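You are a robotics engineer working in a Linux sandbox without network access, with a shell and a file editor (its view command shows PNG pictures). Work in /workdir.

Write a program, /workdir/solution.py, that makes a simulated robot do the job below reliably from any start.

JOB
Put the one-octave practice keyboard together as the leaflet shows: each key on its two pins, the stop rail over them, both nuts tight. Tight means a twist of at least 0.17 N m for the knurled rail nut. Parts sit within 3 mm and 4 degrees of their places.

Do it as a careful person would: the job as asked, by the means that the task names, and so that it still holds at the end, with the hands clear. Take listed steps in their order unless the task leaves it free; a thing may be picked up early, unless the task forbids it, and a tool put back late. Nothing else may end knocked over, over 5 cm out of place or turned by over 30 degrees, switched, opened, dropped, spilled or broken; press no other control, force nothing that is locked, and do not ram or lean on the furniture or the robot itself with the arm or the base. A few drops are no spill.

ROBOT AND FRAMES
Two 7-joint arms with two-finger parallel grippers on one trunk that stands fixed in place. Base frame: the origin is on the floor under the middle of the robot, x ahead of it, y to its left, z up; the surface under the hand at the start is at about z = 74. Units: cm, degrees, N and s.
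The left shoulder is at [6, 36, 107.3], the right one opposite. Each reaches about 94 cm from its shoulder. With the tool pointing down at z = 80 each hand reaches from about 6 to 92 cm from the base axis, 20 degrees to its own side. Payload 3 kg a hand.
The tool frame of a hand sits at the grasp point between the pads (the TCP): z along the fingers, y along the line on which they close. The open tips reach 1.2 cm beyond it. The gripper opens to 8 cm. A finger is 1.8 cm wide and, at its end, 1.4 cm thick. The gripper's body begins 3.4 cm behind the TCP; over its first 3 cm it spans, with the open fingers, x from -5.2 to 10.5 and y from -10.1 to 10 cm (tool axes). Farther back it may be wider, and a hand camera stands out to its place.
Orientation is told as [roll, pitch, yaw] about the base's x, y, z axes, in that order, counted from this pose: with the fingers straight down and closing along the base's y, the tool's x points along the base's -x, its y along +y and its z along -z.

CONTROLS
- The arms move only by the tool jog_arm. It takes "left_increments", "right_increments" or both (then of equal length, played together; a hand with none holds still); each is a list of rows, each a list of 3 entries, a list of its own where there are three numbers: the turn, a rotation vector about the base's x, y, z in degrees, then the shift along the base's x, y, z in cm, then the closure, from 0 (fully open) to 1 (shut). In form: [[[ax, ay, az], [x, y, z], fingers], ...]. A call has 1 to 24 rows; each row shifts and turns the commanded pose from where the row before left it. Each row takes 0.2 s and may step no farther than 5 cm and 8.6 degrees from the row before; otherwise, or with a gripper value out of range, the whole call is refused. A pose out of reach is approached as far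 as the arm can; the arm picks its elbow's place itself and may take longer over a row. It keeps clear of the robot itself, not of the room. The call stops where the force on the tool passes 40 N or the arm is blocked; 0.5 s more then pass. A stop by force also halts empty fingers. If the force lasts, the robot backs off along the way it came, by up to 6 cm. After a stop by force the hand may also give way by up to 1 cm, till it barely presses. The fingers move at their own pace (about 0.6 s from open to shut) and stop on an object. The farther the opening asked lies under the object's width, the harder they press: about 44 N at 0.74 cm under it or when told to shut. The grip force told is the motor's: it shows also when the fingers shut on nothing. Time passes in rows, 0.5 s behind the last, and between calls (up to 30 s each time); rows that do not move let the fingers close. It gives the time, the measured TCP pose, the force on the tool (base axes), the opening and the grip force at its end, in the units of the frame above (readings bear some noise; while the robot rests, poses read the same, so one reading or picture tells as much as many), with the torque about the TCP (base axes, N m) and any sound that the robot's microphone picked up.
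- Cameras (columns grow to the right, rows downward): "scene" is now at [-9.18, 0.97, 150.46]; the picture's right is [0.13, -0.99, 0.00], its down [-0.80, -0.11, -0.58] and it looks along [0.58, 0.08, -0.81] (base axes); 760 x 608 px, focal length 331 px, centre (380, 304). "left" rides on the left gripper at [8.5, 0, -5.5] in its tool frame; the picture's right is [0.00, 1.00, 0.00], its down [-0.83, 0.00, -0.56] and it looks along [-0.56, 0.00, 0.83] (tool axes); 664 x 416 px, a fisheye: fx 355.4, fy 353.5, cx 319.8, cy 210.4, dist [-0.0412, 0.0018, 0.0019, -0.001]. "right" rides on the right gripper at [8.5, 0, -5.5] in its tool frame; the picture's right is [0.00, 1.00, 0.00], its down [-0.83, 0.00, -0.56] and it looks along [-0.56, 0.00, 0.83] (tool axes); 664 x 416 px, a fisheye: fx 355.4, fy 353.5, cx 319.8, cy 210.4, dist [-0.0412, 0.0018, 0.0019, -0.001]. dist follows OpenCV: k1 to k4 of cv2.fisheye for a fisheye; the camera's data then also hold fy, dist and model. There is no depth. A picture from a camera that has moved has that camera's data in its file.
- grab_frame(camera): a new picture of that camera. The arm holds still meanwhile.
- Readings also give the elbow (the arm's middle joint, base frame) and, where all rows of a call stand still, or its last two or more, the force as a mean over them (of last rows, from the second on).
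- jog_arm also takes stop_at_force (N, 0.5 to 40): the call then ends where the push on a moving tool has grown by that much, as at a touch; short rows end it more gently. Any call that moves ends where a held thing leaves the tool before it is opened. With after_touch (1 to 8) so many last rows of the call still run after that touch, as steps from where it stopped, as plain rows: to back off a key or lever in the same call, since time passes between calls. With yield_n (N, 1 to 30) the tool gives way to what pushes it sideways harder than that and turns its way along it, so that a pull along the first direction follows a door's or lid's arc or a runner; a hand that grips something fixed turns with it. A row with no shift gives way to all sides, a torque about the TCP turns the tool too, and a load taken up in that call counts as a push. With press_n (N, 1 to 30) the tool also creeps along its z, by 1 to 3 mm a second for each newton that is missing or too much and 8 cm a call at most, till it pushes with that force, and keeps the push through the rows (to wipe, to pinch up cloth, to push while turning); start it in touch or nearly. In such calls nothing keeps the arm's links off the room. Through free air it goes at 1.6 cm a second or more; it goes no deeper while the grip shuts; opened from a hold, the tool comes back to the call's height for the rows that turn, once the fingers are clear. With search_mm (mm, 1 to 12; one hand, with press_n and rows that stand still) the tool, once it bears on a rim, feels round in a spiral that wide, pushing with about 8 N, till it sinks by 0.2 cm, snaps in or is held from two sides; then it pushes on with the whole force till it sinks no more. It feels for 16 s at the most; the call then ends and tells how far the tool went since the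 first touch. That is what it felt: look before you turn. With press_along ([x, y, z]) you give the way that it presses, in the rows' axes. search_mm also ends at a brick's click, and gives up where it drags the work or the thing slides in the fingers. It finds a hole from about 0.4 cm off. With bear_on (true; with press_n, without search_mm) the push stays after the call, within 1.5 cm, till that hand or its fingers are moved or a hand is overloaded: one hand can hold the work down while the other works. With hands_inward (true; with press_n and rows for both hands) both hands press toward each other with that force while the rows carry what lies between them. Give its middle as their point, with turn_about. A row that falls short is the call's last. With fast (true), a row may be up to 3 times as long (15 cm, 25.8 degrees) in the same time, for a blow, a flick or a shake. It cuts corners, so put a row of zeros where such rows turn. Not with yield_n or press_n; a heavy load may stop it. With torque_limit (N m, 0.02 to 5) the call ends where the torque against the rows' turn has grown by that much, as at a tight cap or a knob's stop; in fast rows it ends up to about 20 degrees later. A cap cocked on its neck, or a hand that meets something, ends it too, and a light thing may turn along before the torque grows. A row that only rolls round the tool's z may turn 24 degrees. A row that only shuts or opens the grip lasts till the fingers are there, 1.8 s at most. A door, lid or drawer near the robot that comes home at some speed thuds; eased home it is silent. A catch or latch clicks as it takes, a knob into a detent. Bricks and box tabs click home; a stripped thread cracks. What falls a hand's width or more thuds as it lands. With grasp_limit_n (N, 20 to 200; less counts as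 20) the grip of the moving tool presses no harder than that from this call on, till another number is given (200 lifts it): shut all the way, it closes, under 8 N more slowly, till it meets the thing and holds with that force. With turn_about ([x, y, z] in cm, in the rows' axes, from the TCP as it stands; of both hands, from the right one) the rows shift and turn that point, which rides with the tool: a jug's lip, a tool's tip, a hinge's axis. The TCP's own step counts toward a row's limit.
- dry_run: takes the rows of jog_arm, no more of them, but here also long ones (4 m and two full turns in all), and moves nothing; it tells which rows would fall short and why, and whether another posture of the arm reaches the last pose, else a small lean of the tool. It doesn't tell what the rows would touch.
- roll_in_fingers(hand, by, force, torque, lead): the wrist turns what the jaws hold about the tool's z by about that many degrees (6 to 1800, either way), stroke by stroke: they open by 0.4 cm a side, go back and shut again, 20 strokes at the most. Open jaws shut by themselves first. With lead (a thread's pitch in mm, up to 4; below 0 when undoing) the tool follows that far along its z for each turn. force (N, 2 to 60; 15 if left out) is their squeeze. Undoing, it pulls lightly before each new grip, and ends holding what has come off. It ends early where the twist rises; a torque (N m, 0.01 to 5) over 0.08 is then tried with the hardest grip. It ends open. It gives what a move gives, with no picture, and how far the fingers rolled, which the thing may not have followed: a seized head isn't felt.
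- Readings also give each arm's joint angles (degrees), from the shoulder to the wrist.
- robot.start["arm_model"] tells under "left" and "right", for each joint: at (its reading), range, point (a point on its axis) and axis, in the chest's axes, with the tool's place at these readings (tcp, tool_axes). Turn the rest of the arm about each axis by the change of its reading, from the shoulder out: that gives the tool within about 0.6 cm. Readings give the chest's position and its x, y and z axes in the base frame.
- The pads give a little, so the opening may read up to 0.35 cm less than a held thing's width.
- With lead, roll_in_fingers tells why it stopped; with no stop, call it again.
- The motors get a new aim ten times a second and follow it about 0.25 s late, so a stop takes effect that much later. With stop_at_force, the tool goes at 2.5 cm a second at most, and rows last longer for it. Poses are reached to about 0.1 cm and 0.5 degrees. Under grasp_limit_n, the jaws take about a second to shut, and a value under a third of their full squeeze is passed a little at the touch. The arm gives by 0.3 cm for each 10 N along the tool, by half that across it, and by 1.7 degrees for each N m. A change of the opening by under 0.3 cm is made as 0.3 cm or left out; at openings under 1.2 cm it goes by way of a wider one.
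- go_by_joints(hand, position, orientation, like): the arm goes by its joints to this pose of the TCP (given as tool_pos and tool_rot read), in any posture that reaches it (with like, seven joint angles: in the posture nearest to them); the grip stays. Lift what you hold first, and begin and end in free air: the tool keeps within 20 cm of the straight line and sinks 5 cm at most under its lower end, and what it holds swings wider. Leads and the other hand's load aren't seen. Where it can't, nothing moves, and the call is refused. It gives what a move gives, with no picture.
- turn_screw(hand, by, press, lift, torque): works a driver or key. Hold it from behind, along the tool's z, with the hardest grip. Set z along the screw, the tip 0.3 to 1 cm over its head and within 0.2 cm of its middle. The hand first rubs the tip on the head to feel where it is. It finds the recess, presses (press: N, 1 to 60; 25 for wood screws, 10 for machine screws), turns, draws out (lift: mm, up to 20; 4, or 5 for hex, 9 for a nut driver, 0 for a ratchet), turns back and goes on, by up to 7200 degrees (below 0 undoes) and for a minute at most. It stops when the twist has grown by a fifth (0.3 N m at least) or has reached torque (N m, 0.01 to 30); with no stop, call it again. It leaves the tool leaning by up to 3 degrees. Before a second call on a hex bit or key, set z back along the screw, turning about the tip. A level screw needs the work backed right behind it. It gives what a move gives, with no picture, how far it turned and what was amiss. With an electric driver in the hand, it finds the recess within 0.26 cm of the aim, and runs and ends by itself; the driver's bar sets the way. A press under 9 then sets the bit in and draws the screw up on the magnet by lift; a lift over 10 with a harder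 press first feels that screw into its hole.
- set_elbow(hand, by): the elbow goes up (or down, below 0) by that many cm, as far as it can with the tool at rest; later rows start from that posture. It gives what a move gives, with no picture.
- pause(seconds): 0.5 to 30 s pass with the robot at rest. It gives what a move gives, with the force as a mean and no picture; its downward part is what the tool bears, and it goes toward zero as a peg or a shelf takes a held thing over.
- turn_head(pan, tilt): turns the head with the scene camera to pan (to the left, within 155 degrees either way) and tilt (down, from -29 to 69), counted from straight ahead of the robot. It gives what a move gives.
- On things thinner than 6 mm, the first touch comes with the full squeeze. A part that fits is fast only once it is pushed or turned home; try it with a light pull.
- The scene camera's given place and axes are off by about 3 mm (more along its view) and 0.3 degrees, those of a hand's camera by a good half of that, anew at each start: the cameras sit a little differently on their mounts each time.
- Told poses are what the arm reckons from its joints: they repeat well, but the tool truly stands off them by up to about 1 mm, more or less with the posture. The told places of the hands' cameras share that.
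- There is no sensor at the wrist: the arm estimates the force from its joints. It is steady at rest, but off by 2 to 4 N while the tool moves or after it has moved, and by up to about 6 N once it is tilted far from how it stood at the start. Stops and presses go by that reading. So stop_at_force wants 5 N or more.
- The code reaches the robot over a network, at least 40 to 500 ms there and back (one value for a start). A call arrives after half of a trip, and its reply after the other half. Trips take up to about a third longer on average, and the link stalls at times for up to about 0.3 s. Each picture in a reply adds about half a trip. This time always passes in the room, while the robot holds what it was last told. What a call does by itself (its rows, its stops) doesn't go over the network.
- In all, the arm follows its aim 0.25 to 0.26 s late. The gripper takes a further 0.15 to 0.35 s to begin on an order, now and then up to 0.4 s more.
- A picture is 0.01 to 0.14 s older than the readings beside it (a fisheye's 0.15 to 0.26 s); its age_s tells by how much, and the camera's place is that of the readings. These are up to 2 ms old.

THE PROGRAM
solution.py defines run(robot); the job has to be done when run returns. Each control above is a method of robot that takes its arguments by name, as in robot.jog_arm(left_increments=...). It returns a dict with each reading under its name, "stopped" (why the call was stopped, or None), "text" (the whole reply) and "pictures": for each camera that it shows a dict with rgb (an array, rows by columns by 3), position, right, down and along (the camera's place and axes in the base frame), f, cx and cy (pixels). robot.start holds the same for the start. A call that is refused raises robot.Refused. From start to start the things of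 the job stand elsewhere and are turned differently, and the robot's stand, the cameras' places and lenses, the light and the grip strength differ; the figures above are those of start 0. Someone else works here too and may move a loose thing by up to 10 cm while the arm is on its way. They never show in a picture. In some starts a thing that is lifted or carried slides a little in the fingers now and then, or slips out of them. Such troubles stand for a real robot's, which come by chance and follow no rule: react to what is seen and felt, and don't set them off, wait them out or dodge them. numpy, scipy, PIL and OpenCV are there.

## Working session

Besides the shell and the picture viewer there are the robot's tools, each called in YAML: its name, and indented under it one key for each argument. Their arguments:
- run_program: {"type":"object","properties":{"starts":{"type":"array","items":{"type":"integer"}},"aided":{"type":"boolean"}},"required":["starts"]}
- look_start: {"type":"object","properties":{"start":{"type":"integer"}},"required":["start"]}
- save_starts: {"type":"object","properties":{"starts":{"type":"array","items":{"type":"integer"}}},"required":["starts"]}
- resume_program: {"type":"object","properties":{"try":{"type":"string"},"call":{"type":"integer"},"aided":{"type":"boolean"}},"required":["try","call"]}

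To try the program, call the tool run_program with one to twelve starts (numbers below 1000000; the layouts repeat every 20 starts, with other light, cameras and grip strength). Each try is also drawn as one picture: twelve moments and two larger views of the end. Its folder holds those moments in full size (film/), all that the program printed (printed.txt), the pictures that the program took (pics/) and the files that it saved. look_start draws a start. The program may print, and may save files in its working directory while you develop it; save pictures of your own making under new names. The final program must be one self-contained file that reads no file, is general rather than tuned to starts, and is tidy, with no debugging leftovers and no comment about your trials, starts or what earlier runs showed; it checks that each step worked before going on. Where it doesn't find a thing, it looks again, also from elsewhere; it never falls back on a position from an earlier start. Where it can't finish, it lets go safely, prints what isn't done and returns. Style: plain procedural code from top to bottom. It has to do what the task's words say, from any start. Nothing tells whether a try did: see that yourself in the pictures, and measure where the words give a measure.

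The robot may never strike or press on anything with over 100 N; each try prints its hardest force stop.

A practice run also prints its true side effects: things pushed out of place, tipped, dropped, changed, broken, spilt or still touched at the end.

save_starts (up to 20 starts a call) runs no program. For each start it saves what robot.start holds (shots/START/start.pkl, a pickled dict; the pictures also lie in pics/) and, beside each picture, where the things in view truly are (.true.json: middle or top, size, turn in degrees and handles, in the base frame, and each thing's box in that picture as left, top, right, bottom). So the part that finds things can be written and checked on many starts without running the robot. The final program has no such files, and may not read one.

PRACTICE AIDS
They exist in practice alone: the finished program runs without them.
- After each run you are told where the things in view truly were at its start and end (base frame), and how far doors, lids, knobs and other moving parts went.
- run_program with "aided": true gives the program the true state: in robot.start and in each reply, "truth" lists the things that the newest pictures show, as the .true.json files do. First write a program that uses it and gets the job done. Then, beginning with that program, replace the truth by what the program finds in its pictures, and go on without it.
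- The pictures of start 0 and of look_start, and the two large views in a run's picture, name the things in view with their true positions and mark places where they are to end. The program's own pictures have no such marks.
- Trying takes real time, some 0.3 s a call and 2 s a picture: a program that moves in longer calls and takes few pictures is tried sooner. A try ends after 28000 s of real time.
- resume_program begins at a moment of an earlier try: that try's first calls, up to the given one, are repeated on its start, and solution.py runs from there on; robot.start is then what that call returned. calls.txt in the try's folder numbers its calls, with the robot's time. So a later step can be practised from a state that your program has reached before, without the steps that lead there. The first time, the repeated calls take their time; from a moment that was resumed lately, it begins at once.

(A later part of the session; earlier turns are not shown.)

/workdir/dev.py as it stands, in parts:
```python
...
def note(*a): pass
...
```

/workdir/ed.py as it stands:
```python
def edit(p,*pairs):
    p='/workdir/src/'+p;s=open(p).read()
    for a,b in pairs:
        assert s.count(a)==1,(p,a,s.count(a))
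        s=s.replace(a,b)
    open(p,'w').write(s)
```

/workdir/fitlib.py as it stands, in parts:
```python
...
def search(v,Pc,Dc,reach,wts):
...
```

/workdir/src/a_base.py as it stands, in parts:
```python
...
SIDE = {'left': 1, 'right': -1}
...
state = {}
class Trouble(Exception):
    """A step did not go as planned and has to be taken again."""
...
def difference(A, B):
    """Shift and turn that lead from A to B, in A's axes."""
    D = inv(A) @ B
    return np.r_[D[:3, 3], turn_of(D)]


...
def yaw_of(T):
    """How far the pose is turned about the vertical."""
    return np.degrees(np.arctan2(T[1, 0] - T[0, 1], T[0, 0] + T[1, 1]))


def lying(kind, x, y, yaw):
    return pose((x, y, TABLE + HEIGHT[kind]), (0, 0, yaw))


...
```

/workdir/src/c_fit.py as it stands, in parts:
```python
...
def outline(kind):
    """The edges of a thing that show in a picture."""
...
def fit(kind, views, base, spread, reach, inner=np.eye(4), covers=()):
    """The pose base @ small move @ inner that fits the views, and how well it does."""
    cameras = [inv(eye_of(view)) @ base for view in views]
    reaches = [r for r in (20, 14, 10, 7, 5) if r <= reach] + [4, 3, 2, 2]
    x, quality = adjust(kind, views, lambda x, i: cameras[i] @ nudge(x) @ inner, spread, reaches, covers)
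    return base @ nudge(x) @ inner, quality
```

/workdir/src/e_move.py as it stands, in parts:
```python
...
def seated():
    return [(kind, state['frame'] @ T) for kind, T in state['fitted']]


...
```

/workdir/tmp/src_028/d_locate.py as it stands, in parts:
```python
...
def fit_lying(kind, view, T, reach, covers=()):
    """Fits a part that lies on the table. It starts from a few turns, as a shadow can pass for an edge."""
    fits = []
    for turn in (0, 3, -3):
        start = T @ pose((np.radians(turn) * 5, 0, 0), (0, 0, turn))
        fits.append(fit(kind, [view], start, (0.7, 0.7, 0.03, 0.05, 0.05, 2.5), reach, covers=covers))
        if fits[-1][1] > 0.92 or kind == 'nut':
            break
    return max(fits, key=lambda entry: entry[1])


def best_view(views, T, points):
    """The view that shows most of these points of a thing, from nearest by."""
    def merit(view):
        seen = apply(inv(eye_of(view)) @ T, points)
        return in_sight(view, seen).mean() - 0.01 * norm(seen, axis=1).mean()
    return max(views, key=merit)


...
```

```bash
cd /workdir && cat src/g_steps.py
```

```text
# ---------------------------------------------------------------- looking the table over

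SURVEY_ROUNDS = (
    (((46, 20, 117), 30), ((48, 44, 117), 28), ((62, 46, 117), 16), ((60, 19, 117), 14)),
    (((40, 8, 114), 34), ((40, 34, 112), 34), ((54, 56, 112), 24), ((66, 34, 114), 22), ((58, 4, 116), 22)),
)


def survey(wanted):
    """Finds the frame, the leaflet and the loose parts; looks from elsewhere while any is missing."""
    views = []
    for places in SURVEY_ROUNDS:
        for hand in SIDE:
            take_turn(hand)
            state['opening'][hand] = OPEN
            for (x, y, z), pitch in places:
                travel(hand, camera_at(hand, (x, y * SIDE[hand], z), 0, pitch))
                views.append(look(hand))
        found = read_table(views, wanted)
        note('survey', [part['kind'] for part in found['parts']], 'frame' in found, 'leaflet' in found)
        state.update(found)
        if len(found['parts']) == len(wanted) and 'frame' in found and 'leaflet' in state:
            break
    if 'frame' not in found or 'leaflet' not in state:
        raise Trouble('the frame or the leaflet is not to be seen')
    find_frame([best_view([view for view in views if view['hand'] == hand], state['frame'], outline('frame')[::9, :3])
                for hand in SIDE], sure=False)


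def find_frame(views, sure=True):
    """Follows the frame in pictures; the pose it gives also holds the arm's own small errors."""
    T, quality = fit('frame', views, state['frame'], (0.15, 0.15, 0.05, 0.06, 0.06, 0.4), 5, covers=seated())
    note('  frame q%.2f' % quality, difference(state['frame'], T))
    if not sure or quality < 0.55 or (np.abs(difference(state['frame'], T)[[0, 1, 5]]) > (0.25, 0.25, 0.45)).any():
        wide = fit('frame', views, state['frame'], (1, 1, 0.05, 0.06, 0.06, 3), 20, covers=seated())
        note('  frame wide q%.2f' % wide[1], difference(state['frame'], wide[0]))
        if wide[1] > quality - 0.05:
            T, quality = wide
    if quality < (0.48 if sure else 0.35):
        raise Trouble('the frame is not where it was')
    state['frame'] = lying('frame', *T[:2, 3], yaw_of(T))
    return T


def calibrate(hand):
    """Works out how the hand's camera sits on its mount, from views of the frame in several turns."""
    state['opening'][hand] = OPEN
    centre = state['frame'][:3, 3]
    poses = [camera_at(hand, centre + (-4, 0, 32), 0, 30)]
    poses += [hand_pose(centre + (0, 0, 15), -turn * SIDE[hand]) for turn in (0, 60, 120, 180)]
    views = []
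    for T in poses:
        travel(hand, within_reach(hand, T))
        views.append(look(hand))
    frame = state['frame']

    def place(x, i):
        return inv(views[i]['told'] @ nudge(x[3:9]) @ nudge(x[9 + 6 * i:])) @ frame @ pose((*x[:2], 0), (0, 0, x[2]))

    spread = [0.5, 0.5, 1.5] + [0.2, 0.2, 0.3, 0.2, 0.2, 0.2] + [0.04, 0.04, 0.04, 0.05, 0.05, 0.05] * len(views)
    x, quality = adjust('frame', views, place, spread, (14, 10, 7, 5, 4, 3, 2, 2), seated())
    note('mount', hand, x[:9], quality)
    if quality < 0.5:
        raise Trouble('the frame is not where it was')
    state['mount'][hand] = nudge(x[3:9])
    state['frame'] = frame @ pose((*x[:2], 0), (0, 0, x[2]))
    state['calibrated'].add(hand)


def get_ready(hand):
    take_turn(hand)
    if hand not in state['calibrated']:
        calibrate(hand)


# ---------------------------------------------------------------- picking up

def find_again(view, part, reach):
    """Brings a loose part's pose up to date; tells whether the view shows it about where it was."""
    covers = [(other['kind'], other['pose']) for other in state['parts'] if other is not part]
    covers += [('frame', state['frame'])] + seated()
    if isinstance(part['kind'], Fallen):
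        T, quality = fit(part['kind'], [view], part['pose'], (0.15, 0.15, 0.08, 0.3, 2, 0.4), 7, covers=covers)
        quality *= likeness(part['kind'], T, [view])
        note('  close', part['kind'], 'q%.2f' % quality, difference(part['pose'], T))
        if quality > 0.42:
            part['pose'] = T
        return quality > 0.42
    T, quality = fit_lying(part['kind'], view, part['pose'], reach, covers)
    note('  close', part['kind'], 'q%.2f' % quality, difference(part['pose'], T))
    if quality > 0.55:
        part['pose'] = lying(part['kind'], *T[:2, 3], yaw_of(part['pose'] if part['kind'] == 'nut' else T))
    return quality > 0.55


def above(hand, T, grip, height):
    """The tool's pose over its grip on a part at T, upright but for the grip's pitch."""
    at = T @ grip_pose(grip, False)
    return within_reach(hand, hand_pose(at[:3, 3] + (0, 0, height), yaw_of(at @ DOWN), grip['pitch']))


def look_closely(hand, part, grip):
    """Looks at the part and its neighbours from just above it."""
    state['opening'][hand] = OPEN
    travel(hand, above(hand, part['pose'], grip, 9))
    view = look(hand)
    if not find_again(view, part, 14):
        raise Trouble(f"the {part['kind']} is not where it was")
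    for other in neighbours(part):
        find_again(view, other, 7)


def approach(hand, kind, at, short, force):
    """Feels its way towards a grip. One that is blocked is shunned from then on."""
    if not move(hand, backed(at, short), step=0.45, touch=force):
        note('  blocked', difference(at, tool(hand)), state['reply'][hand + '_wrist_force'])
        state['blocked'].append(at)
        raise Trouble(f'the fingers met something on the way to the {name_of(kind)}')


def pick(hand, part, grip):
    """Takes the part and lifts it; gives the load, with its pose in the tool's axes."""
    kind, at = part['kind'], part['pose'] @ grip_pose(grip)
    state['opening'][hand] = grip['opening']
    travel(hand, backed(at, 6))
    approach(hand, kind, at, 2.4, 10)
    if not find_again(look(hand), part, 10) or norm((part['pose'] @ grip_pose(grip) - at)[:3, 3]) > 0.5:
        raise Trouble(f'the {kind} has been moved')
    at = part['pose'] @ grip_pose(grip)
    move(hand, backed(at, 2.0), touch=10)
    approach(hand, kind, at, 0, 8)
    note('  at', difference(at, tool(hand)))
    held = inv(tool(hand)) @ at @ inv(grip_pose(grip, False))
    load = dict(kind=kind, grip=grip, held=pose((0, -held[1, 3], 0)) @ held, taken_from=part['pose'])
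    set_fingers(hand, 0)
    note('  gap', gap(hand))
    if abs(gap(hand) - WIDTH[kind]) > 0.3:
        set_fingers(hand, max(gap(hand) + 0.6, grip['opening']))
        raise Trouble(f'the fingers missed the {kind}')
    state['parts'] = [loose for loose in state['parts'] if loose is not part]
    state['load'] = load
    move(hand, raised(tool(hand), 2), step=1)
    move(hand, raised(tool(hand), 4), above(hand, part['pose'], grip, max(TRAVEL_HEIGHT - at[2, 3], 8)), step=3)
    measure_load(look(hand), load)
    return load


def measure_load(view, load):
    """Brings the load's pose in the fingers up to date, as it may have slid."""
    kind = load['kind']
    if view['gap'] < WIDTH[kind] - 0.4:
        raise Trouble(f'the {name_of(kind)} slipped out')
    if isinstance(kind, Fallen) or load.get('handed'):
        return tool_in(view) @ load['held']
    free = (0.4, 0.1, 0.15, 0.5, 0.5 if kind == 'nut' else 2, 0.5)
    tries = [(0, 0, (0.05, 0.03, 0.03, 0.2, 0.3, 0.1), 3)] if 'quality' in load else []
    tries += [(0, 0, free, 7)]
    pitches = (0,) if kind == 'nut' else (0, 5, -5, 10, -10, 16, -16, 23, -23)
    tries += [(shift, pitch, free, 14) for pitch in pitches for shift in (0, 0.7, -0.7, 1.5, -1.5, 2.5, -2.5)]
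    for shift, pitch, spread, reach in tries:
        T, quality = fit(kind, [view], tool_in(view), spread, reach, pose((shift, 0, 0), (0, pitch, 0)) @ load['held'])
        held = inv(tool_in(view)) @ T
        note('  held q%.2f' % quality, difference(np.eye(4), held @ inv(load['held'])))
        if quality > 0.58:
            load.update(held=held, quality=quality)
            view['load'] = [(kind, T)]
            return T
    raise Trouble(f'the {kind} is not to be made out in the fingers')


def let_go(hand, load):
    set_fingers(hand, gap(hand) + 0.6)
    state['load'] = None
    move(hand, backed(tool(hand), 4), raised(backed(tool(hand), 4), 3), step=2)


def drag(hand, part, grip, shift):
    """Presses the shut fingers on the part and slides it over the table."""
    at = part['pose'] @ grip_pose(grip)
    state['opening'][hand] = 0
    travel(hand, backed(at, 6))
    move(hand, backed(at, 1.5), step=0.5, touch=10)
    move(hand, backed(at, -0.4), step=0.25, touch=5)
    rows = rows_through(hand, [pose(shift) @ tool(hand)], 0.7)
    call('jog_arm', press_n=6, press_along=[0, 0, -1], **{hand + '_increments': rows})
    note('  dragged', shift, difference(pose(shift) @ at, tool(hand)), state['reply'][hand + '_wrist_force'], state['reply']['stopped'])
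    move(hand, raised(tool(hand), 6), step=2)
    part.update(pose=pose(shift) @ part['pose'], doubt=isinstance(part['kind'], Fallen))
    state['surveyed'] = False


def put_down(hand, load, rest):
    """Lays the load on the table."""
    travel(hand, raised(rest @ inv(load['held']), 9), load)
    measure_load(look(hand), load)
    at = rest @ inv(load['held'])
    move(hand, raised(at, 1.5), step=2)
    move(hand, raised(at, -0.1), step=0.3, touch=6)
    let_go(hand, load)
    state['parts'].append({'kind': load['kind'], 'pose': rest})


# ---------------------------------------------------------------- setting a part in its place

ASIDE = [(x, y, 0) for y, x in np.vstack([ring(0, 2), ring(0.09, 6)[[0, 3, 1, 4, 2, 5]], ring(0.17, 6)])]


def marks(kind):
    """The points of a part that have to meet pins or studs."""
    if kind == 'nut':
        return np.array([(0, 0, -1.5)])
    if kind == 'rail':
        return np.array([(0, -STUD_X, -1.4), (0, STUD_X, -1.4)])
    return np.array([(0, 0, -HEIGHT[kind]), (0, -8.8 if kind == 'black' else -13.3, -HEIGHT[kind])])


def release_pose(load, seat):
    """The part's pose in the frame's axes when the fingers have to let go, short of its neighbours.

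    A key goes in nose down, so that it is on both its pins by then.
    """
    kind = load['kind']
    if kind == 'nut':
        return raised(seat, 0.55)
    tips = apply(inv(load['held']), [(x, y, TIP) for x in (-0.9, 0.9) for y in (-2.3, 2.3)])
    if kind == 'rail':
        return raised(seat, max(0.0, 6.35 - apply(seat, tips)[:, 2].min()))
    tilt = 0.0
    for _ in range(8):
        T = seat @ pose((0, 0, -1.3), (tilt, 0, 0)) @ pose((0, 0, 1.3))
        T = raised(T, 5.35 - apply(T, tips)[:, 2].min())
        tilt = np.clip(tilt + 3 * (apply(T, marks(kind))[1, 2] - 3.45), 0, 6)
    return T


def misfit(kind, T, goal):
    """For each mark of a part at T, how far it is from where it is at the goal: across, along, up."""
    return (apply(T, marks(kind)) - apply(goal, marks(kind))) @ goal[:3, :3]


def line_up(hand, load, goal):
    """Corrects the arm until the load's marks stand over the goal's."""
    for attempt in range(8):
        error = misfit(load['kind'], tool(hand) @ load['held'], goal)
        note('   line', error.ravel())
        if (np.abs(error) < np.array((0.035, 0.05, 0.12)) * (1 + 0.1 * attempt)).all():
            return
        share = 1.0 if np.abs(error).max() > 0.15 else 0.6
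        move(hand, tool(hand) @ nudge(share * difference(tool(hand), goal @ inv(load['held']))))


def feel_down(hand, load, start, end):
    """Lines the load up at the start and lowers it gently; tells whether it reached the end."""
    line_up(hand, load, start)
    move(hand, end @ inv(start) @ tool(hand), step=0.25, touch=6)
    error = misfit(load['kind'], measure_load(look(hand), load), end)
    note('  in', error.ravel(), state['reply'][hand + '_wrist_force'])
    return (np.abs(error) < (0.25, 0.3, 0.45 if load['kind'] == 'nut' else 0.25)).all()


def sight(hand, load):
    """A picture in which the load has been measured."""
    view = look(hand)
    measure_load(view, load)
    return view


def lower_onto_pins(hand, load, seat):
    """Lowers a key onto its pins or a nut onto its stud, and tries a little aside where it catches."""
    over, short = (2.0, 1.2) if load['kind'] == 'nut' else (5.4, 2.15)
    travel(hand, state['frame'] @ raised(release_pose(load, seat), over) @ inv(load['held']), load)
    for aside in ASIDE:
        goal = find_frame([sight(hand, load)]) @ release_pose(load, seat)
        move(hand, raised(goal, over) @ inv(load['held']), raised(goal, short) @ inv(load['held']), step=1.5)
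        goal = find_frame([sight(hand, load)]) @ pose(aside) @ release_pose(load, seat)
        if feel_down(hand, load, raised(goal, short), goal):
            return
        move(hand, raised(tool(hand), over - (tool(hand) @ load['held'] - goal)[2, 3]), step=1.5)
    raise Trouble(f"the {load['kind']} does not go into its place")


def lower_rail(hand, load, seat):
    """Threads the rail onto the stud under the camera, then lets its far end down onto the other."""
    on_studs, views = raised(seat, STUD_TOP - CHEEK_TOP), []
    for beside in (2.5, -2.5):
        travel(hand, state['frame'] @ on_studs @ pose((beside, 0, 1.3)) @ inv(load['held']), load)
        views.append(sight(hand, load))
    frame = find_frame(views)
    end = np.sign(apply(inv(load['held']), state['lens'][hand][:3, 3])[1])
    hole = pose((0, end * STUD_X, -1.4))

    def tipped(near, far, aside, swing=0.0):
        turn = np.degrees(np.array([end * (near - far), 0, swing]) / (2 * STUD_X))
        return frame @ pose(aside) @ on_studs @ hole @ pose((0, 0, near), turn) @ inv(hole)

    for aside in ASIDE:
        if feel_down(hand, load, tipped(0.4, 1.3, aside), tipped(-0.5, 0.4, aside)):
            break
        move(hand, raised(tool(hand), 0.5))
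    else:
        raise Trouble('the rail does not go onto the first stud')
    for swing in (0, 0.12, -0.12, 0, 0.24, -0.24, 0.36, -0.36):
        if feel_down(hand, load, tipped(-0.5, 0.4, aside, swing), tipped(-0.7, -0.6, aside, swing)):
            drop = (tool(hand) @ load['held'] - frame @ release_pose(load, seat))[2, 3]
            move(hand, raised(tool(hand), -drop), step=0.25, touch=8)
            note('  down', misfit('rail', tool(hand) @ load['held'], frame @ seat).ravel())
            return
    raise Trouble('the rail does not go onto the second stud')


def find_in_place(hand, kind, seat, grip):
    """Looks for the part at its seat, from more than one side if need be; gives its pose or None."""
    first = {'black': -1.5, 'rail': -3.5, 'nut': 0}.get(kind, -8) if grip['spin'] > 0 or kind == 'nut' else 3
    state['opening'][hand] = OPEN
    seen = None
    for along, beside, height in ((first, 0, 8), (first - 2, 2.5, 10), (first + 2, -2.5, 7)):
        at = state['frame'] @ seat @ grip_pose(dict(grip, along=along, roll=0))
        travel(hand, within_reach(hand, raised(at @ pose((0, beside, 0)), height)))
        view = look(hand)
        goal = find_frame([dict(view, load=[(kind, state['frame'] @ seat)])]) @ seat
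        T, quality = fit(kind, [view], goal, (0.15, 0.2, 0.3, 1.0, 0.3, 0.6), 10)
        note('  seat q%.2f' % quality, misfit(kind, T, goal).ravel())
        if quality > 0.55 and (kind != 'rail' or rail_likeness(T, [view]) > 0.4):
            seen = misfit(kind, T, goal)
            if is_home(seen):
                break
    return seen


def is_home(error):
    return error is not None and (np.abs(error) < (0.25, 0.3, 0.35)).all()


def tighten(hand, seat):
    """Runs the nut down its stud until it bears on the rail and has taken the twist twice.

    Where the pads slip before that twist is reached, it asks for less, but always more than the job does.
    """
    twist, twisted, down = TWIST, 0, False
    for _ in range(12):
        reply = call('roll_in_fingers', hand=hand, by=360 if down else 720, force=15, torque=twist, lead=THREAD_MM)
        note('  roll', reply['stopped'], reply['fingers rolled'], reply['strokes'], reply[hand + '_joint angles'][6], apply(inv(state['frame'] @ seat), tool(hand)[:3, 3]), twist, reply['time'])
        state['load'], state['opening'][hand] = None, gap(hand)
        if 'twist' in (reply['stopped'] or ''):
            twisted += 1
        elif down and reply['fingers rolled'] > 300:
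            twist = max(twist - 0.02, LEAST_TWIST)
        under = pose((*tool(hand)[:2, 3], TABLE + seat[2, 3] + 0.3))
        T, quality = fit('nut', [look(hand)], under, (0.1, 0.1, 0.4, 0.1, 0.1, 0.1), 14)
        note('  nut q%.2f' % quality, difference(state['frame'] @ seat, T))
        if quality < 0.5:
            raise Trouble('the nut is not on its stud')
        down = T[2, 3] < TABLE + seat[2, 3] + 0.16
        if twisted >= (2 if down else 4):
            move(hand, raised(tool(hand), 4))
            return
        move(hand, hand_pose(T[:3, 3] + (0, 0, TIP - 0.95), yaw_of(tool(hand) @ DOWN)), step=0.4, touch=10)
    raise Trouble('the nut does not get tight')
```

```bash
cd /workdir && cat src/h_fallen.py src/i_job.py; cat tmp/dbg.py tmp/s1.py tmp/stress.py
```

```text
# ---------------------------------------------------------------- finding a part that has fallen

SWEEP_STEP, SWEEP_CELLS = 0.25, 177
SWEEP_LEVELS = np.arange(0, 9.3, 0.3)


def look_around(hand, centre):
    """Pictures of a place from above and from all round."""
    state['opening'][hand] = OPEN
    views = []
    for dx, dy in np.vstack([ring(11, 6), (0, 0)]):
        T = camera_at(hand, (centre[0] + dx, centre[1] + dy, TABLE + 31), 0, min(34, 31 + 1.2 * dx))
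        travel(hand, within_reach(hand, T))
        views.append(look(hand))
    return views


def known_parts():
    return seated() + [(part['kind'], part['pose']) for part in state['parts']]


def known_heights(cells):
    """How high the things that are known stand above each cell."""
    heights = np.zeros(len(cells))
    things = [(body(kind), T) for kind, T in known_parts()]
    things += [(body('frame') + [((-9, -14, 0), (9, 14, KEY_BED))], state['frame']),
               ([((-22, -0.5, 0), (22, 40, 30))], state['leaflet'])]
    for boxes, T in things:
        for box in boxes:
            corners = apply(T, corners_of([box]))
            heights = np.maximum(heights, within(cells, corners[:, :2], -0.1) * (corners[:, 2].max() - TABLE))
    return heights


def brownness(tint):
    """How much tints, told relative to the table's, look like the rail's wood."""
    return ramp(tint[..., 1], 0.22, 0.28) * ramp(tint[..., 2], -0.14, -0.08)


def colours_by_level(views, cells, known):
    """At each level over each cell: the mean tint, how much the views differ, and how many show it."""
    sums = np.zeros((len(SWEEP_LEVELS), *known.shape, 7), np.float32)
    layers = [np.dstack([cells, np.full(known.shape, TABLE + level)]) for level in SWEEP_LEVELS]
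    for view in views:
        camera, picture = inv(eye_of(view)), tints(cv2.GaussianBlur(view['rgb'], (0, 0), 0.8)) * np.float32((1, 3, 3))
        clear = np.all([in_sight(view, apply(camera, layer.reshape(-1, 3))) for layer in layers[::15]], 0)
        clear, hidden = clear.reshape(known.shape), np.zeros(picture.shape[:2], np.float32)
        for i in reversed(range(len(layers))):
            uv = pixels(view, apply(camera, layers[i]))
            tint, seen = sample(picture, uv), sample(cv2.dilate(hidden, np.ones((5, 5))), uv) < 0.5
            sums[i] += seen * clear[..., None] * np.dstack([tint, tint ** 2, np.ones(known.shape)])
            columns, rows = np.rint(uv[(known > SWEEP_LEVELS[i] + 0.2) & clear]).astype(int).T
            hidden[np.clip(rows, 0, len(hidden) - 1), np.clip(columns, 0, hidden.shape[1] - 1)] = 1
    means = sums[..., :6] / (sums[..., 6:] + 1e-6)
    return means[..., :3], np.sqrt(np.maximum(means[..., 3:] - means[..., :3] ** 2, 0)).sum(3), sums[..., 6]


def surplus(name, views, cells, known):
    """For each level and cell, how much better the views agree there than on what is known to lie below.

    The rail is also told by its colour, except near the frame's cheeks.
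    """
    tint, discord, count = colours_by_level(views, cells, known)
    above, redness = SWEEP_LEVELS[:, None, None] - known, tint[..., 1]
    redness = redness - np.percentile(redness[0][(known == 0) & (count[0] > 0)], 20)
    discord += (above < 0.35) * (known == 0) * np.clip(redness - 0.15, 0, 0.5)
    share = gaussian_filter(np.float32(count > 2), (0, 1.6, 1.6))
    discord = gaussian_filter(discord * (count > 2), (0, 1.6, 1.6)) / (share + 1e-6)
    explained = np.where((above < 0.35) & (share > 0.4), discord, 9).min(0)
    gain = (explained - discord) / (explained + discord + 0.1)
    if name == 'rail':
        local = apply(inv(state['frame']), np.dstack([cells, known]))
        apart = (np.abs(np.abs(local[..., 0]) - STUD_X) > 2.5) | (np.abs(local[..., 1]) > 15)
        gain += apart * (above < 3.5) * (brownness(tint / (1, 3, 3) - views[-1]['bare']) - 0.3)
    on_table = within(cells.reshape(-1, 2), state['table'], 0.5).reshape(known.shape)
    return np.where((explained < 9) & (share > 0.4) & on_table, np.where(above > 0.85, gain, -0.15), 0)


def likely_bars(name, views, cells, known):
    """The straight bars of the part's length that gather the most surplus, each as the pose of its middle."""
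    length = length_of(name)
    scale, origin = np.array([SWEEP_STEP, SWEEP_STEP, SWEEP_LEVELS[1]]), np.r_[cells[0, 0], TABLE]
    gain, random, bars = surplus(name, views, cells, known).transpose(1, 2, 0).copy(), np.random.default_rng(0), []
    steps, span = np.arange(-length, length, 0.5), int(length / 0.5)
    while len(bars) < 3 and (gain > 0.1).sum() > 200:
        peaks = np.argwhere((gain > 0.1) & (gain >= maximum_filter(gain, (1, 1, 5))))
        odds = gain[tuple(peaks.T)] ** 2
        first, second = peaks[random.choice(len(peaks), (2, 12000), p=odds / odds.sum())] * scale
        way = (second - first) / (norm(second - first, axis=1)[:, None] + 1e-6)
        points = first[:, None] + steps[:, None] * way[:, None]
        sums = np.cumsum(map_coordinates(gain, (points / scale).transpose(2, 0, 1), order=1, cval=-0.05), axis=1)
        totals = (sums[:, span:] - sums[:, :-span]) * ((np.abs(way[:, 2]) < 0.4) & way.any(1))[:, None]
        i, j = np.unravel_index(totals.argmax(), totals.shape)
        heading, slope = np.degrees([np.arctan2(-way[i, 0], way[i, 1]), np.arcsin(way[i, 2])])
        bars.append(pose(origin + points[i, j + span // 2], (0, 0, heading)) @ pose((0, 0, -0.7), (slope, 0, 0)))
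        note('  bar %.2f' % (totals[i, j] / span), bars[-1][:3, 3], way[i])
        used = apply(bars[-1], [(x, y, 0) for x, y in spots((-1.6, 1.6), (-length / 2 - 2, length / 2 + 2))])
        gain[within(cells.reshape(-1, 2), used[:, :2], 0).reshape(known.shape)] = 0
    return bars


def likely_nuts(views, cells, known):
    """The places where a dark spot in a brassy ring shows at a nut's height above what is known."""
    tint, _, count = colours_by_level(views, cells, known)
    support = cv2.dilate(known, np.ones((3, 3)))
    level = np.abs(SWEEP_LEVELS[:, None, None] - support - HEIGHT['nut']).argmin(0)
    tint, count = tint[(level, *np.indices(known.shape))], count[(level, *np.indices(known.shape))]
    around = np.array([np.roll(tint, np.rint(spot / SWEEP_STEP).astype(int), (0, 1)) for spot in ring(0.75, 12)])
    warmth = np.percentile(around[..., 1] - around[..., 2], 20, axis=0) - np.median((tint[..., 1] - tint[..., 2])[count > 2])
    score = np.maximum(warmth + 0.3, 0) * (np.percentile(around[..., 0], 20, axis=0) - tint[..., 0]) * (count > 2)
    others = [(state['frame'] @ pose((x, STUD_Y, 0)), 1.4) for x in (-STUD_X, STUD_X)]
    others += [(T, 2.3) for kind, T in known_parts() if name_of(kind) == 'nut']
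    for T, radius in others:
        score[norm(cells - T[:2, 3], axis=2) < radius] = 0
    peaks = np.argwhere((score >= maximum_filter(score, 9)) & (score > 0.02))
    return [pose((*cells[i, j], TABLE + support[i, j] + HEIGHT['nut']))
            for i, j in sorted(peaks, key=lambda peak: -score[tuple(peak)])[:8]]


def patches(kind):
    """Groups of points on a key, each with whether bare wood shows there. The first group always is."""
    def grid(*ranges):
        return np.array(list(itertools.product(*ranges)))

    flanks, front, back = (-0.61, 0.61), (-7.5, -6, -5, -4), (-2, 1.5, 3, 4.5, 5.5)
    top = grid((0,), front, (0,))
    if kind == 'black':
        top = np.vstack([top + (0, 0, 1.1), grid((-0.52, 0.52), front, (0.55,))])
    return [(np.vstack([grid(flanks, back, (-0.9,)), grid((0,), back, (0, -1.8))]), True), (top, False),
            (grid(flanks, front, (-0.9,)), True), (grid((0,), front, (-1.8,)), True),
            (grid(flanks, (6.8, 8.1, 9.4), (-0.9,)), False)]


def rail_likeness(T, views):
    """The share of the rail's upper face that is brown in the views."""
    points, shares = np.linspace((0, -9, 0), (0, 9, 0), 19), [0]
    for view in views:
        seen = apply(inv(eye_of(view)) @ T, points)
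        shares += list(brownness(tints_at(view, seen))[in_sight(view, seen)])
    return np.mean(shares)


def likeness(fallen, T, views):
    """How well the colours in the views agree with a part that lies so, from 0 to 1."""
    if fallen.kind in ('nut', 'rail'):
        return fallen.kind == 'nut' or rail_likeness(T, views) ** 0.5
    shares = []
    for points, wood in patches(fallen.kind):
        outward = np.where(np.abs(points[:, :1]) > 0.5, (1, 0, 0), (0, 0, 1)) * np.sign(points + (0, 0, 0.9))
        warmth, weight = [], []
        for view in views:
            camera = inv(eye_of(view)) @ T @ rolled(fallen)
            to_eye = inv(camera)[:3, 3] - points
            facing = ramp((to_eye * outward).sum(1) / norm(to_eye, axis=1), 0.25, 0.7)
            tint = tints_at(view, apply(camera, points))
            warmth = np.r_[warmth, tint[:, 1] - tint[:, 2]]
            weight = np.r_[weight, facing * in_sight(view, apply(camera, points))]
        if not shares:
            limit = max(np.percentile(np.r_[warmth[weight > 0], 0], 75) - 0.25, 0.18)
        shares.append((weight @ ((warmth > limit) == wood) + 2) / (weight.sum() + 2))
    return np.prod(shares) ** 0.7


def by_score(lie):
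    return lie[0]


def try_lie(kind, views, middle, spread, reach, floor):
    """Fits a part with its middle about there; gives the score, the kind, the pose and the middle's pose."""
    T, quality = fit(kind, views, middle, spread, reach, inv(midway(kind)))
    axis = apply(T @ midway(kind), np.linspace((0, -0.5, 0), (0, 0.5, 0), 20) * length_of(kind))
    possible = T[2, 2] > 0.6 and np.mean(axis[:, 2] > floor(axis) - 0.3) > 0.85
    return quality * likeness(kind, T, views) * possible * (1 - 0.02 * abs(kind.quarters)), kind, T, T @ midway(kind)


def lie_along(bar, name, views, floor):
    """Tries a key or the rail along the bar, every way round, and works the best tries up."""
    free, random = np.array((0.6, 1, 0.5, 2, 10, 3)), np.random.default_rng(0)
    lies = [max((try_lie(Fallen(name, quarters), views, bar @ pose((0, shift, 0), (0, 0, way)), free, 14, floor)
                 for shift in (0, 2, -2, 4, -4)), key=by_score) for way in (0, 180) for quarters in (0, 1, -1, 2)]
    for count in (8, 8, 5, 5, 3, 3, 3, 2, 2, 2):
        lies = [max(lie, try_lie(lie[1], views, lie[3] @ nudge(random.normal(0, (0.3, 0.7, 0.25, 1, 15, 1.5))),
                                 free, 10, floor), key=by_score) for lie in sorted(lies, key=by_score)[-count:]]
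    note('   along', [(k, round(float(q), 2)) for q, k, _, _ in lies])
    return max(lies, key=by_score)


def best_lie(views, centre, names):
    """Of all the ways that one of these parts can lie about the centre, the one that suits the views best.

    A fallen part is first tried as it lay when it was last seen.
    """
    cells = centre + (np.indices((SWEEP_CELLS, SWEEP_CELLS)).transpose(1, 2, 0) - SWEEP_CELLS // 2) * SWEEP_STEP
    known, lies = known_heights(cells.reshape(-1, 2)).reshape(cells.shape[:2]), []

    def floor(points):
        return TABLE + map_coordinates(known, (points[:, :2] - cells[0, 0]).T / SWEEP_STEP, order=0, cval=99)

    for part in state['lost']:
        if isinstance(part['kind'], Fallen) and part['kind'].kind in names:
            middle = part['pose'] @ midway(part['kind'])
            lies.append(try_lie(part['kind'], views, middle, (0.3, 0.3, 0.2, 1, 5, 1), 7, floor))
    for name in sorted(set(names) - {'nut'}) if max(map(by_score, lies), default=0) < 0.75 else []:
        bars = likely_bars(name, views, cells, known)
        for turn, bar in itertools.product(((0, 0, 0), (0, 45, 0), (0, 0, 6), (0, 0, -6)), bars):
            lies.append(lie_along(bar @ pose(turn=turn), name, views, floor))
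            if lies[-1][0] > 0.6:
                break
    for T, quarters in itertools.product(likely_nuts(views, cells, known) if 'nut' in names else [], (0, 2)):
        unsure = 0.005 if T[2, 3] < TABLE + 2 else 0.1
        spread = (0.3, 0.3, unsure, 20 * unsure, 20 * unsure, 0.1)
        lies.append(try_lie(Fallen('nut', quarters), views, T @ midway('nut'), spread, 7, floor))
    note('  lies', [(k, round(float(q), 2)) for q, k, _, _ in sorted(lies, key=by_score)[::-1][:4]])
    score, kind, T, _ = max(lies, key=by_score, default=(0, None, None, None))
    if score < 0.5:
        return None
    ways = [Fallen(kind.kind, quarters) for quarters in (0, 1, -1, 2)]
    kind, T = max(((way, T @ rolled(kind) @ inv(rolled(way))) for way in ways), key=lambda lie: lie[1][2, 2])
    note('  lie', kind, T[:3, 3], round(yaw_of(T)), T[2, :3])
    if kind.quarters == 0 and np.abs(apply(T, corners_of(body(kind)[:1]))[::2, 2] - TABLE).max() < 0.6:
        return {'kind': kind.kind, 'pose': lying(kind.kind, *T[:2, 3], yaw_of(T))}
    return {'kind': kind, 'pose': T}


def middle_of(part):
    return apply(part['pose'], corners_of(body(part['kind'])[:1]))[:, :2].mean(0)


def missing(wanted):
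    found = collections.Counter(name_of(part['kind']) for part in state['parts'])
    return list(collections.Counter(wanted) - found)


def find_fallen(wanted, before):
    """Looks again at whatever has changed since a mishap, and round the places where parts were last seen."""
    def changed(part, others):
        return not any(other['kind'] == part['kind'] and not other.get('doubt')
                       and norm(middle_of(other) - middle_of(part)) < 0.8 for other in others)

    lost = [part for part in before if part.get('doubt') or changed(part, state['parts'])]
    if not missing(wanted) and not any(part.get('doubt') or isinstance(part['kind'], Fallen) for part in lost):
        return
    new = [part for part in state['parts'] if changed(part, before)]
    state['parts'] = [part for part in state['parts'] if not changed(part, before)]
    places = [(part, (0, 0)) for part in new]
    places += [(part, offset) for offset in ((0, 0), (11, 0), (-11, 0), (0, 15), (0, -15)) for part in lost]
    for part, offset in places:
        centre = middle_of(part) + offset
        if name_of(part['kind']) in missing(wanted) and within(centre[None], state['table'], -5).all():
            hand = 'left' if centre[1] > 0 else 'right'
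            get_ready(hand)
            views = look_around(hand, centre)
            while missing(wanted) and (lie := best_lie(views, centre, missing(wanted))):
                state['parts'].append(lie)
            if any(offset) and not set(missing(wanted)) - {part['kind'] for part in new}:
                break
    for part in new:
        if part['kind'] in missing(wanted):
            state['parts'].append(part)


# ---------------------------------------------------------------- turning a fallen part over

MEETING = (50, 0, 98)


def hand_over(giver, load):
    """Lets the other hand take the part by its top, and gives that hand and its load."""
    taker, fallen = 'left' if giver == 'right' else 'right', load['kind']
    kind, spin = fallen.kind, load['grip']['spin']
    lean = pose(MEETING, (-45 * SIDE[giver] * abs(fallen.quarters), 0, 0)) @ inv(pose(MEETING))
    grip = dict(along=load['grip']['along'] - 15, spin=spin, roll=0, pitch=0, depth=min(1.3, HEIGHT[kind] - 0.35), opening=4)
    if kind == 'nut':
        grip.update(along=0, spin=90 - spin, depth=0.95)
    level = pose(MEETING, (0, 0, -spin)) @ inv(load['held'])
    travel(giver, level, load)
    move(giver, lean @ level)
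    T = tool(giver) @ load['held'] @ rolled(fallen)
    waiting = hand_pose(np.add(MEETING, (0, 30 * SIDE[taker], 4)))
    state['opening'][taker] = grip['opening']
    travel(taker, waiting)
    move(taker, backed(T @ grip_pose(grip), 16), backed(T @ grip_pose(grip), 4), step=2)
    seen, quality = fit(kind, [look(taker)], T, (0.2, 0.2, 0.2, 1, 1, 1), 10)
    note('  handed q%.2f' % quality, difference(T, seen))
    T = seen if quality > 0.5 else T
    taken = move(taker, backed(T @ grip_pose(grip), 2.5), T @ grip_pose(grip), step=0.45, touch=10)
    if taken:
        set_fingers(taker, 0)
        taken = abs(gap(taker) - WIDTH[kind]) < 0.3
    if taken:
        load = dict(kind=kind, grip=grip, held=inv(grip_pose(grip)), handed=True,
                    taken_from=lying(kind, *load['taken_from'][:2, 3], yaw_of(load['taken_from'])))
        state['hand'], state['load'] = taker, load
    keeper, other = (taker, giver) if taken else (giver, taker)
    set_fingers(other, 4)
    move(other, backed(tool(other), 4), backed(tool(other), 16), hand_pose(np.add(MEETING, (0, 30 * SIDE[other], 4))), step=2)
    park(other)
    unwind(keeper, 20 * SIDE[keeper])
    if not taken:
        raise Trouble(f'the {kind} was not handed over')
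    return taker, load


def lay_aside(hand, load):
    """Puts the load down on a free place that the hand can reach."""
    points = obstacles()
    for rest in resting_places(load['kind'], points):
        if grip_penalty(hand, dict(load['grip'], roll=0), rest, points) < 3:
            load['taken_from'] = rest
            return put_down(hand, load, rest)
    raise Trouble('there is no free place on the table')


# ---------------------------------------------------------------- the job

STEPS = [('C', 0), ('D', 2), ('E', 4), ('black', 1), ('black', 3), ('F', 5), ('G', 7), ('A', 9), ('B', 11),
         ('black', 6), ('black', 8), ('black', 10), ('rail', 0), ('nut', -1), ('nut', 1)]


def take_stock():
    """Finds all that is still to be fitted, however it lies."""
    wanted, before = [kind for kind, _ in STEPS[len(state['fitted']):]], state['parts'] + state['lost']
    state['lost'] = before
    survey(wanted)
    find_fallen(wanted, before)
    state['lost'] = [dict(part, doubt=True) for part in before if name_of(part['kind']) in missing(wanted)]
    state['surveyed'] = True


def fetch(kind, where):
    """Picks a part up with a grip that can bring it to its seat; gives the hand and its load."""
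    for _ in range(8):
        if not state['surveyed']:
            take_stock()
        plan = make_plan(kind, where)
        hand, part = plan['hand'], plan['part']
        note(part['kind'], where, hand, {k: round(float(v), 2) for k, v in plan['grip'].items() if v}, plan.get('rest') is not None, plan.get('shift'), state['reply']['time'])
        get_ready(hand)
        state['target'], part['aim'] = part, part['pose'] @ grip_pose(plan['grip'])
        look_closely(hand, part, plan['grip'])
        if 'shift' in plan:
            drag(hand, part, plan['grip'], plan['shift'])
            continue
        grip = best_grip(hand, part['kind'], part['pose'], obstacles(part), plan['allowed'])[1]
        if not grip:
            continue
        note('  grip', {k: round(float(v), 2) for k, v in grip.items() if v})
        load = pick(hand, part, grip)
        if plan['rest'] is not None:
            put_down(hand, load, plan['rest'])
        elif isinstance(part['kind'], Fallen):
            lay_aside(*hand_over(hand, load))
        else:
            return hand, load
        state['parts'][-1]['doubt'] = isinstance(part['kind'], Fallen)
        state['surveyed'] = not any(isinstance(other['kind'], Fallen) for other in [part] + state['parts'])
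    raise Trouble(f'no way to take the {kind}')


def take_up_again(kind):
    """Tells whether an earlier attempt has left the part in its place. Round a nut the fingers are set anew."""
    hand, seat, grip = state['placing']
    take_turn(hand)
    error = find_in_place(hand, kind, seat, grip)
    if kind != 'nut' or error is None:
        return is_home(error)
    at = raised(state['frame'] @ seat @ grip_pose(grip), error[0, 2])
    state['opening'][hand] = grip['opening']
    travel(hand, raised(at, 3))
    return move(hand, at, step=0.4, touch=8)


def install(kind, where):
    """One step of the leaflet."""
    if not (state['placing'] and take_up_again(kind)):
        state['placing'] = None
        hand, load = fetch(kind, where)
        seat = seat_for(hand, kind, where, load['grip'])
        state['placing'] = hand, seat, load['grip']
        (lower_rail if kind == 'rail' else lower_onto_pins)(hand, load, seat)
        if kind != 'nut':
            let_go(hand, load)
    hand, seat, grip = state['placing']
    if kind == 'nut':
        tighten(hand, seat)
    if not is_home(find_in_place(hand, kind, seat, grip)):
        raise Trouble(f'the {kind} is not seated')
    state['fitted'].append((kind, seat))
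    state['placing'] = None


def clear_hand():
    """Lays what the working hand holds back on the table, or notes where it was lost, and draws the hand away."""
    hand, load = state['hand'], state['load']
    if load and gap(hand) > 0.5:
        move(hand, raised(tool(hand), 3), step=1)
        travel(hand, raised(load['taken_from'] @ inv(load['held']), 8), load)
        move(hand, raised(tool(hand), -8.2), step=0.4, touch=6)
        let_go(hand, load)
        state['parts'].append({'kind': load['kind'], 'pose': load['taken_from']})
        state['placing'] = None
    elif load:
        state['lost'].append({'kind': load['kind'], 'pose': tool(hand) @ load['held'], 'doubt': True})
    state['load'] = None
    if tool(hand)[2, 3] < TRAVEL_HEIGHT:
        move(hand, backed(tool(hand), 5), step=2)


def assemble():
    """Takes the steps in order; after a mishap it looks the table over anew and tries again.

    From the second mishap on, it also looks at the part from all round and prefers another grip.
    """
    failures = 0
    while len(state['fitted']) < len(STEPS) and failures < 10:
        try:
            if failures:
                clear_hand()
            install(*STEPS[len(state['fitted'])])
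            failures = 0
        except (Trouble, state['robot'].Refused) as trouble:
            print('Trying again:', trouble)
            note('TROUBLE', trouble, state['reply']['time'])
            if failures and state['target']:
                state['target']['doubt'] = True
                state['blocked'].append(state['target']['aim'])
            failures, state['surveyed'] = failures + 1, False


def run(robot):
    state.clear()
    state.update(robot=robot, reply=robot.start, hand='left', load=None, placing=None, target={},
                 fitted=[], parts=[], lost=[], blocked=[], surveyed=False, calibrated=set(),
                 opening={hand: OPEN for hand in SIDE}, mount={hand: np.eye(4) for hand in SIDE})
    state['lens'] = {hand: inv(tool(hand)) @ camera_pose(robot.start['pictures'][hand]) for hand in SIDE}
    assemble()
    try:
        clear_hand()
        for hand in SIDE:
            park(hand)
    except (Trouble, robot.Refused) as trouble:
        print('The hands are not clear:', trouble)
    for kind, where in STEPS[len(state['fitted']):]:
        print('Not done:', kind, where)
np.set_printoptions(precision=2,suppress=True,linewidth=200)
import os as _os
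_log=open('log.txt','w')
def note(*a): print(*a,file=_log,flush=True)
_look=look
_n=[0]
def look(hand):
    v=_look(hand);_n[0]+=1;note('  [pic %d]'%_n[0]);return v
import pickle as _pk,io as _io,types as _ty,sys as _sy
_m=_ty.ModuleType('fallenmod');_m.Fallen=Fallen;_sy.modules['fallenmod']=_m;Fallen.__module__='fallenmod'
_fits=open('fits.pkl','wb')
def look(hand):
    v=_look(hand);_n[0]+=1;v['n']=_n[0];note('  [pic %d]'%_n[0]);return v
_fit=fit
def fit(kind,views,base,spread,reach,inner=np.eye(4),covers=()):
    T,q=_fit(kind,views,base,spread,reach,inner,covers)
    for view in (views if len(views)<3 else []): _pk.dump(dict(n=view['n'],kind=kind,T=T,q=q,covers=list(covers)+view['load'],gap=view['gap'],mount=dict(state['mount']),lens=state['lens'],base=base,spread=spread,reach=reach,inner=inner,fitted=list(state['fitted']),frame=state.get('frame')),_fits);_fits.flush()
    return T,q

_states=open('states.pkl','wb')
_install=install
def install(kind,where):
    _pk.dump({k:v for k,v in state.items() if k not in ('robot','reply')}|{'time':state['reply']['time']},_states);_states.flush()
    _install(kind,where)

_take_stock=take_stock
def take_stock():
    _take_stock();note('STOCK',[(p['kind'],middle_of(p).round()) for p in state['parts']],state['reply']['time'])
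    _pk.dump({k:v for k,v in state.items() if k not in ('robot','reply')}|{'time':state['reply']['time']},_states);_states.flush()
_arounds=open('arounds.pkl','wb')
_best_lie=best_lie
def best_lie(views,centre,names):
    _pk.dump(dict(names=names,centre=centre,ns=[v['n'] for v in views],state={k:v for k,v in state.items() if k not in ('robot','reply')}),_arounds);_arounds.flush()
    return _best_lie(views,centre,names)

SEED=2;MAX_DROPS=6;P_DROP={'key':0.25,'rail':0.7,'nut':0.6}

_call=call
_S={'load':None,'rng':None,'drops':0}
def call(control,**a):
    if _S['rng'] is None: _S['rng']=np.random.default_rng(int(abs(state['reply']['left_tool_pos'][0]*100+state['reply']['right_tool_pos'][1]*1e4))+SEED)
    load=state.get('load');key=state['hand']+'_increments'
    if control=='jog_arm' and load and key in a and 'stop_at_force' not in a and state['opening'][state['hand']]==0:
        if _S['load'] is not load:
            p=P_DROP.get(name_of(load['kind']),P_DROP['key'])*(0.3 if isinstance(load['kind'],Fallen) or load.get('handed') else 1)
            _S['load']=load;_S['left']=int(_S['rng'].integers(4,32)) if _S['rng'].random()<p and _S['drops']<MAX_DROPS else 9999
        rows=a[key]
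        if _S['left']<len(rows):
            k=_S['left'];_S['left']=9999;_S['drops']+=1;o=1-(gap(state['hand'])+1.2)/OPEN
            rows=rows[:k]+[[r[0],r[1],o] for r in rows[k:k+2]]
            _call('jog_arm',**{key:rows[-24:]})
            _call('jog_arm',**{key:[[[0,0,0],[0,0,0],o]]*3})
            r=_call('jog_arm',**{key:[[[0,0,0],[0,0,0],1]]*5})
            note('DROP',load['kind'],(tool(state['hand'])@load['held'])[:3,3],'gap',gap(state['hand']))
            r['stopped']='test drop';return r
        _S['left']-=len(rows)
    return _call(control,**a)
_truth={}
_look2=look
def look(hand):
    r=state['robot'].grab_frame(camera=hand);v=make_view(r['pictures'][hand],hand,gap(hand));_n[0]+=1;v['n']=_n[0];note('  [pic %d]'%_n[0])
    _truth['t']=r.get('truth');return v
_bl=best_lie
def best_lie(views,centre,names):
    t=_truth.get('t') or []
    for e in (t if isinstance(t,list) else sum((x for x in t.values() if isinstance(x,list)),[])):
        if isinstance(e,dict) and e.get('tilt',0) and abs(e['tilt'])>5: note('  TRUE',{k:v for k,v in e.items() if k not in('box','size','handles')})
    return _bl(views,centre,names)
```

```bash
cd /workdir && cp -r src tmp/src_031 && python - <<'E'
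from ed import edit
edit('d_locate.py',("(0.7, 0.7, 0.03, 0.05, 0.05, 2.5)","(0.7, 0.7, 0.05, 0.3, 0.05, 2.5)"))
edit('g_steps.py',
("""    if quality > 0.55:
        part['pose'] = lying(part['kind'], *T[:2, 3], yaw_of(part['pose'] if part['kind'] == 'nut' else T))
    return quality > 0.55
""","""    found = quality > (0.63 if part['kind'] == 'nut' else 0.55)
    if found:
        part['pose'] = lying(part['kind'], *T[:2, 3], yaw_of(part['pose'] if part['kind'] == 'nut' else T))
    return found
"""),
("""        state.update(found)
        if len(found['parts']) == len(wanted) and 'frame' in found and 'leaflet' in state:
            break
    if 'frame' not in found or 'leaflet' not in state:
        raise Trouble('the frame or the leaflet is not to be seen')
    find_frame([best_view([view for view in views if view['hand'] == hand], state['frame'], outline('frame')[::9, :3])
                for hand in SIDE], sure=False)


def find_frame(views, sure=True):
    \"\"\"Follows the frame in pictures; the pose it gives also holds the arm's own small errors.\"\"\"
    T, quality = fit('frame', views, state['frame'], (0.15, 0.15, 0.05, 0.06, 0.06, 0.4), 5, covers=seated())
    note('  frame q%.2f' % quality, difference(state['frame'], T))
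    if not sure or quality < 0.55 or (np.abs(difference(state['frame'], T)[[0, 1, 5]]) > (0.25, 0.25, 0.45)).any():
        wide = fit('frame', views, state['frame'], (1, 1, 0.05, 0.06, 0.06, 3), 20, covers=seated())
        note('  frame wide q%.2f' % wide[1], difference(state['frame'], wide[0]))
        if wide[1] > quality - 0.05:
            T, quality = wide
    if quality < (0.48 if sure else 0.35):
        raise Trouble('the frame is not where it was')
""","""        guess = found.pop('frame', None)
        state.update(found)
        if len(found['parts']) == len(wanted) and guess is not None and 'leaflet' in state:
            break
    if guess is None or 'leaflet' not in state:
        raise Trouble('the frame or the leaflet is not to be seen')
    state.setdefault('frame', guess)
    find_frame([best_view([view for view in views if view['hand'] == hand], guess, outline('frame')[::9, :3])
                for hand in SIDE], [guess])


def find_frame(views, guesses=()):
    \"\"\"Follows the frame in pictures; the pose it gives also holds the arm's own small errors.

    Where it has shifted, or there are guesses from afar, the fit is also tried with a wider search.
    \"\"\"
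    T, quality = fit('frame', views, state['frame'], (0.15, 0.15, 0.05, 0.06, 0.06, 0.4), 5, covers=seated())
    note('  frame q%.2f' % quality, difference(state['frame'], T))
    shifted = quality < 0.55 or (np.abs(difference(state['frame'], T)[[0, 1, 5]]) > (0.25, 0.25, 0.45)).any()
    for start in [state['frame'], *guesses] if shifted or guesses else []:
        wide, merit = fit('frame', views, start, (1, 1, 0.05, 0.06, 0.06, 3), 20, covers=seated())
        note('  frame wide q%.2f' % merit, difference(state['frame'], wide))
        if merit > quality - 0.05:
            T, quality = wide, max(merit, quality)
    if quality < (0.35 if guesses else 0.48):
        raise Trouble('the frame is not where it was')
"""))
E
cat mkres.py; cat s2.sh; ls runs | tail -20
```

```text
from dev import *
import base64,subprocess
# mkres.py run time [test.py]: builds a solution that resumes with the state saved at that time
run='runs/'+sys.argv[1];t=float(sys.argv[2]);S=[]
if os.path.exists(run+'/states.pkl'):
    with open(run+'/states.pkl','rb') as f:
        while True:
            try:S.append(pickle.load(f))
            except EOFError:break
    st=min(S,key=lambda s:abs(s['time']-t));t=st['time']
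else:
    f=[f for f in fits(run) if len(f['fitted'])==12][0]
    st=dict(fitted=f['fitted'],mount=f['mount'],lens=f['lens'],parts=[],load=None,calibrated={'left','right'},hand='right',opening={h:8. for h in SIDE})
st={'blocked':[],'lost':[],'surveyed':True,'target':{}}|st
calls=[l.split() for l in open(run+'/calls.txt') if l[0].isdigit()]
print('call',min(calls,key=lambda c:abs(float(c[1])-t)))
open('tmp/resume.py','w').write("""
import base64 as _b
def run(robot):
    state.clear();state.update(_pk.loads(_b.b64decode(%r)));state.update(robot=robot,reply=robot.start)
    call('pause',seconds=.5)
    test()
def test():
    assemble();clear_hand()
    for hand in SIDE: park(hand)
"""%base64.b64encode(pickle.dumps(st)))
subprocess.run(['python','mk.py','tmp/dbg.py','tmp/resume.py']+sys.argv[3:])
# s2.sh run from-pattern lines
W=${W:-150} bash sl.sh $1 "held q|along \[|frame q|frame wide| gap|survey|roll None|nut q|^  at |^  in |  grip|STOP|TRUE|JOINTS|mount|_|allow|chest|${X:-lies}" | sed -e 's/stopped in row/row/; s/; the commanded.*//; s/depth: /d/; s/opening: /o/; s/along: /a/; s/spin: /s/; s/False None//; s/\.0,/,/g; s/STOCK.*\(.\{60\}\)$/STOCK ..\1/' | awk "/$2/{f=1} f" | head -$3
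026_start51
026_start59
027_start36
028_start0
028_start1
028_start2
028_start3
028_start5
028_start6
028_start7
028_start8
029_start35
030_start30
030_start31
030_start32
030_start33
030_start34
030_start36
030_start38
030_start39
```

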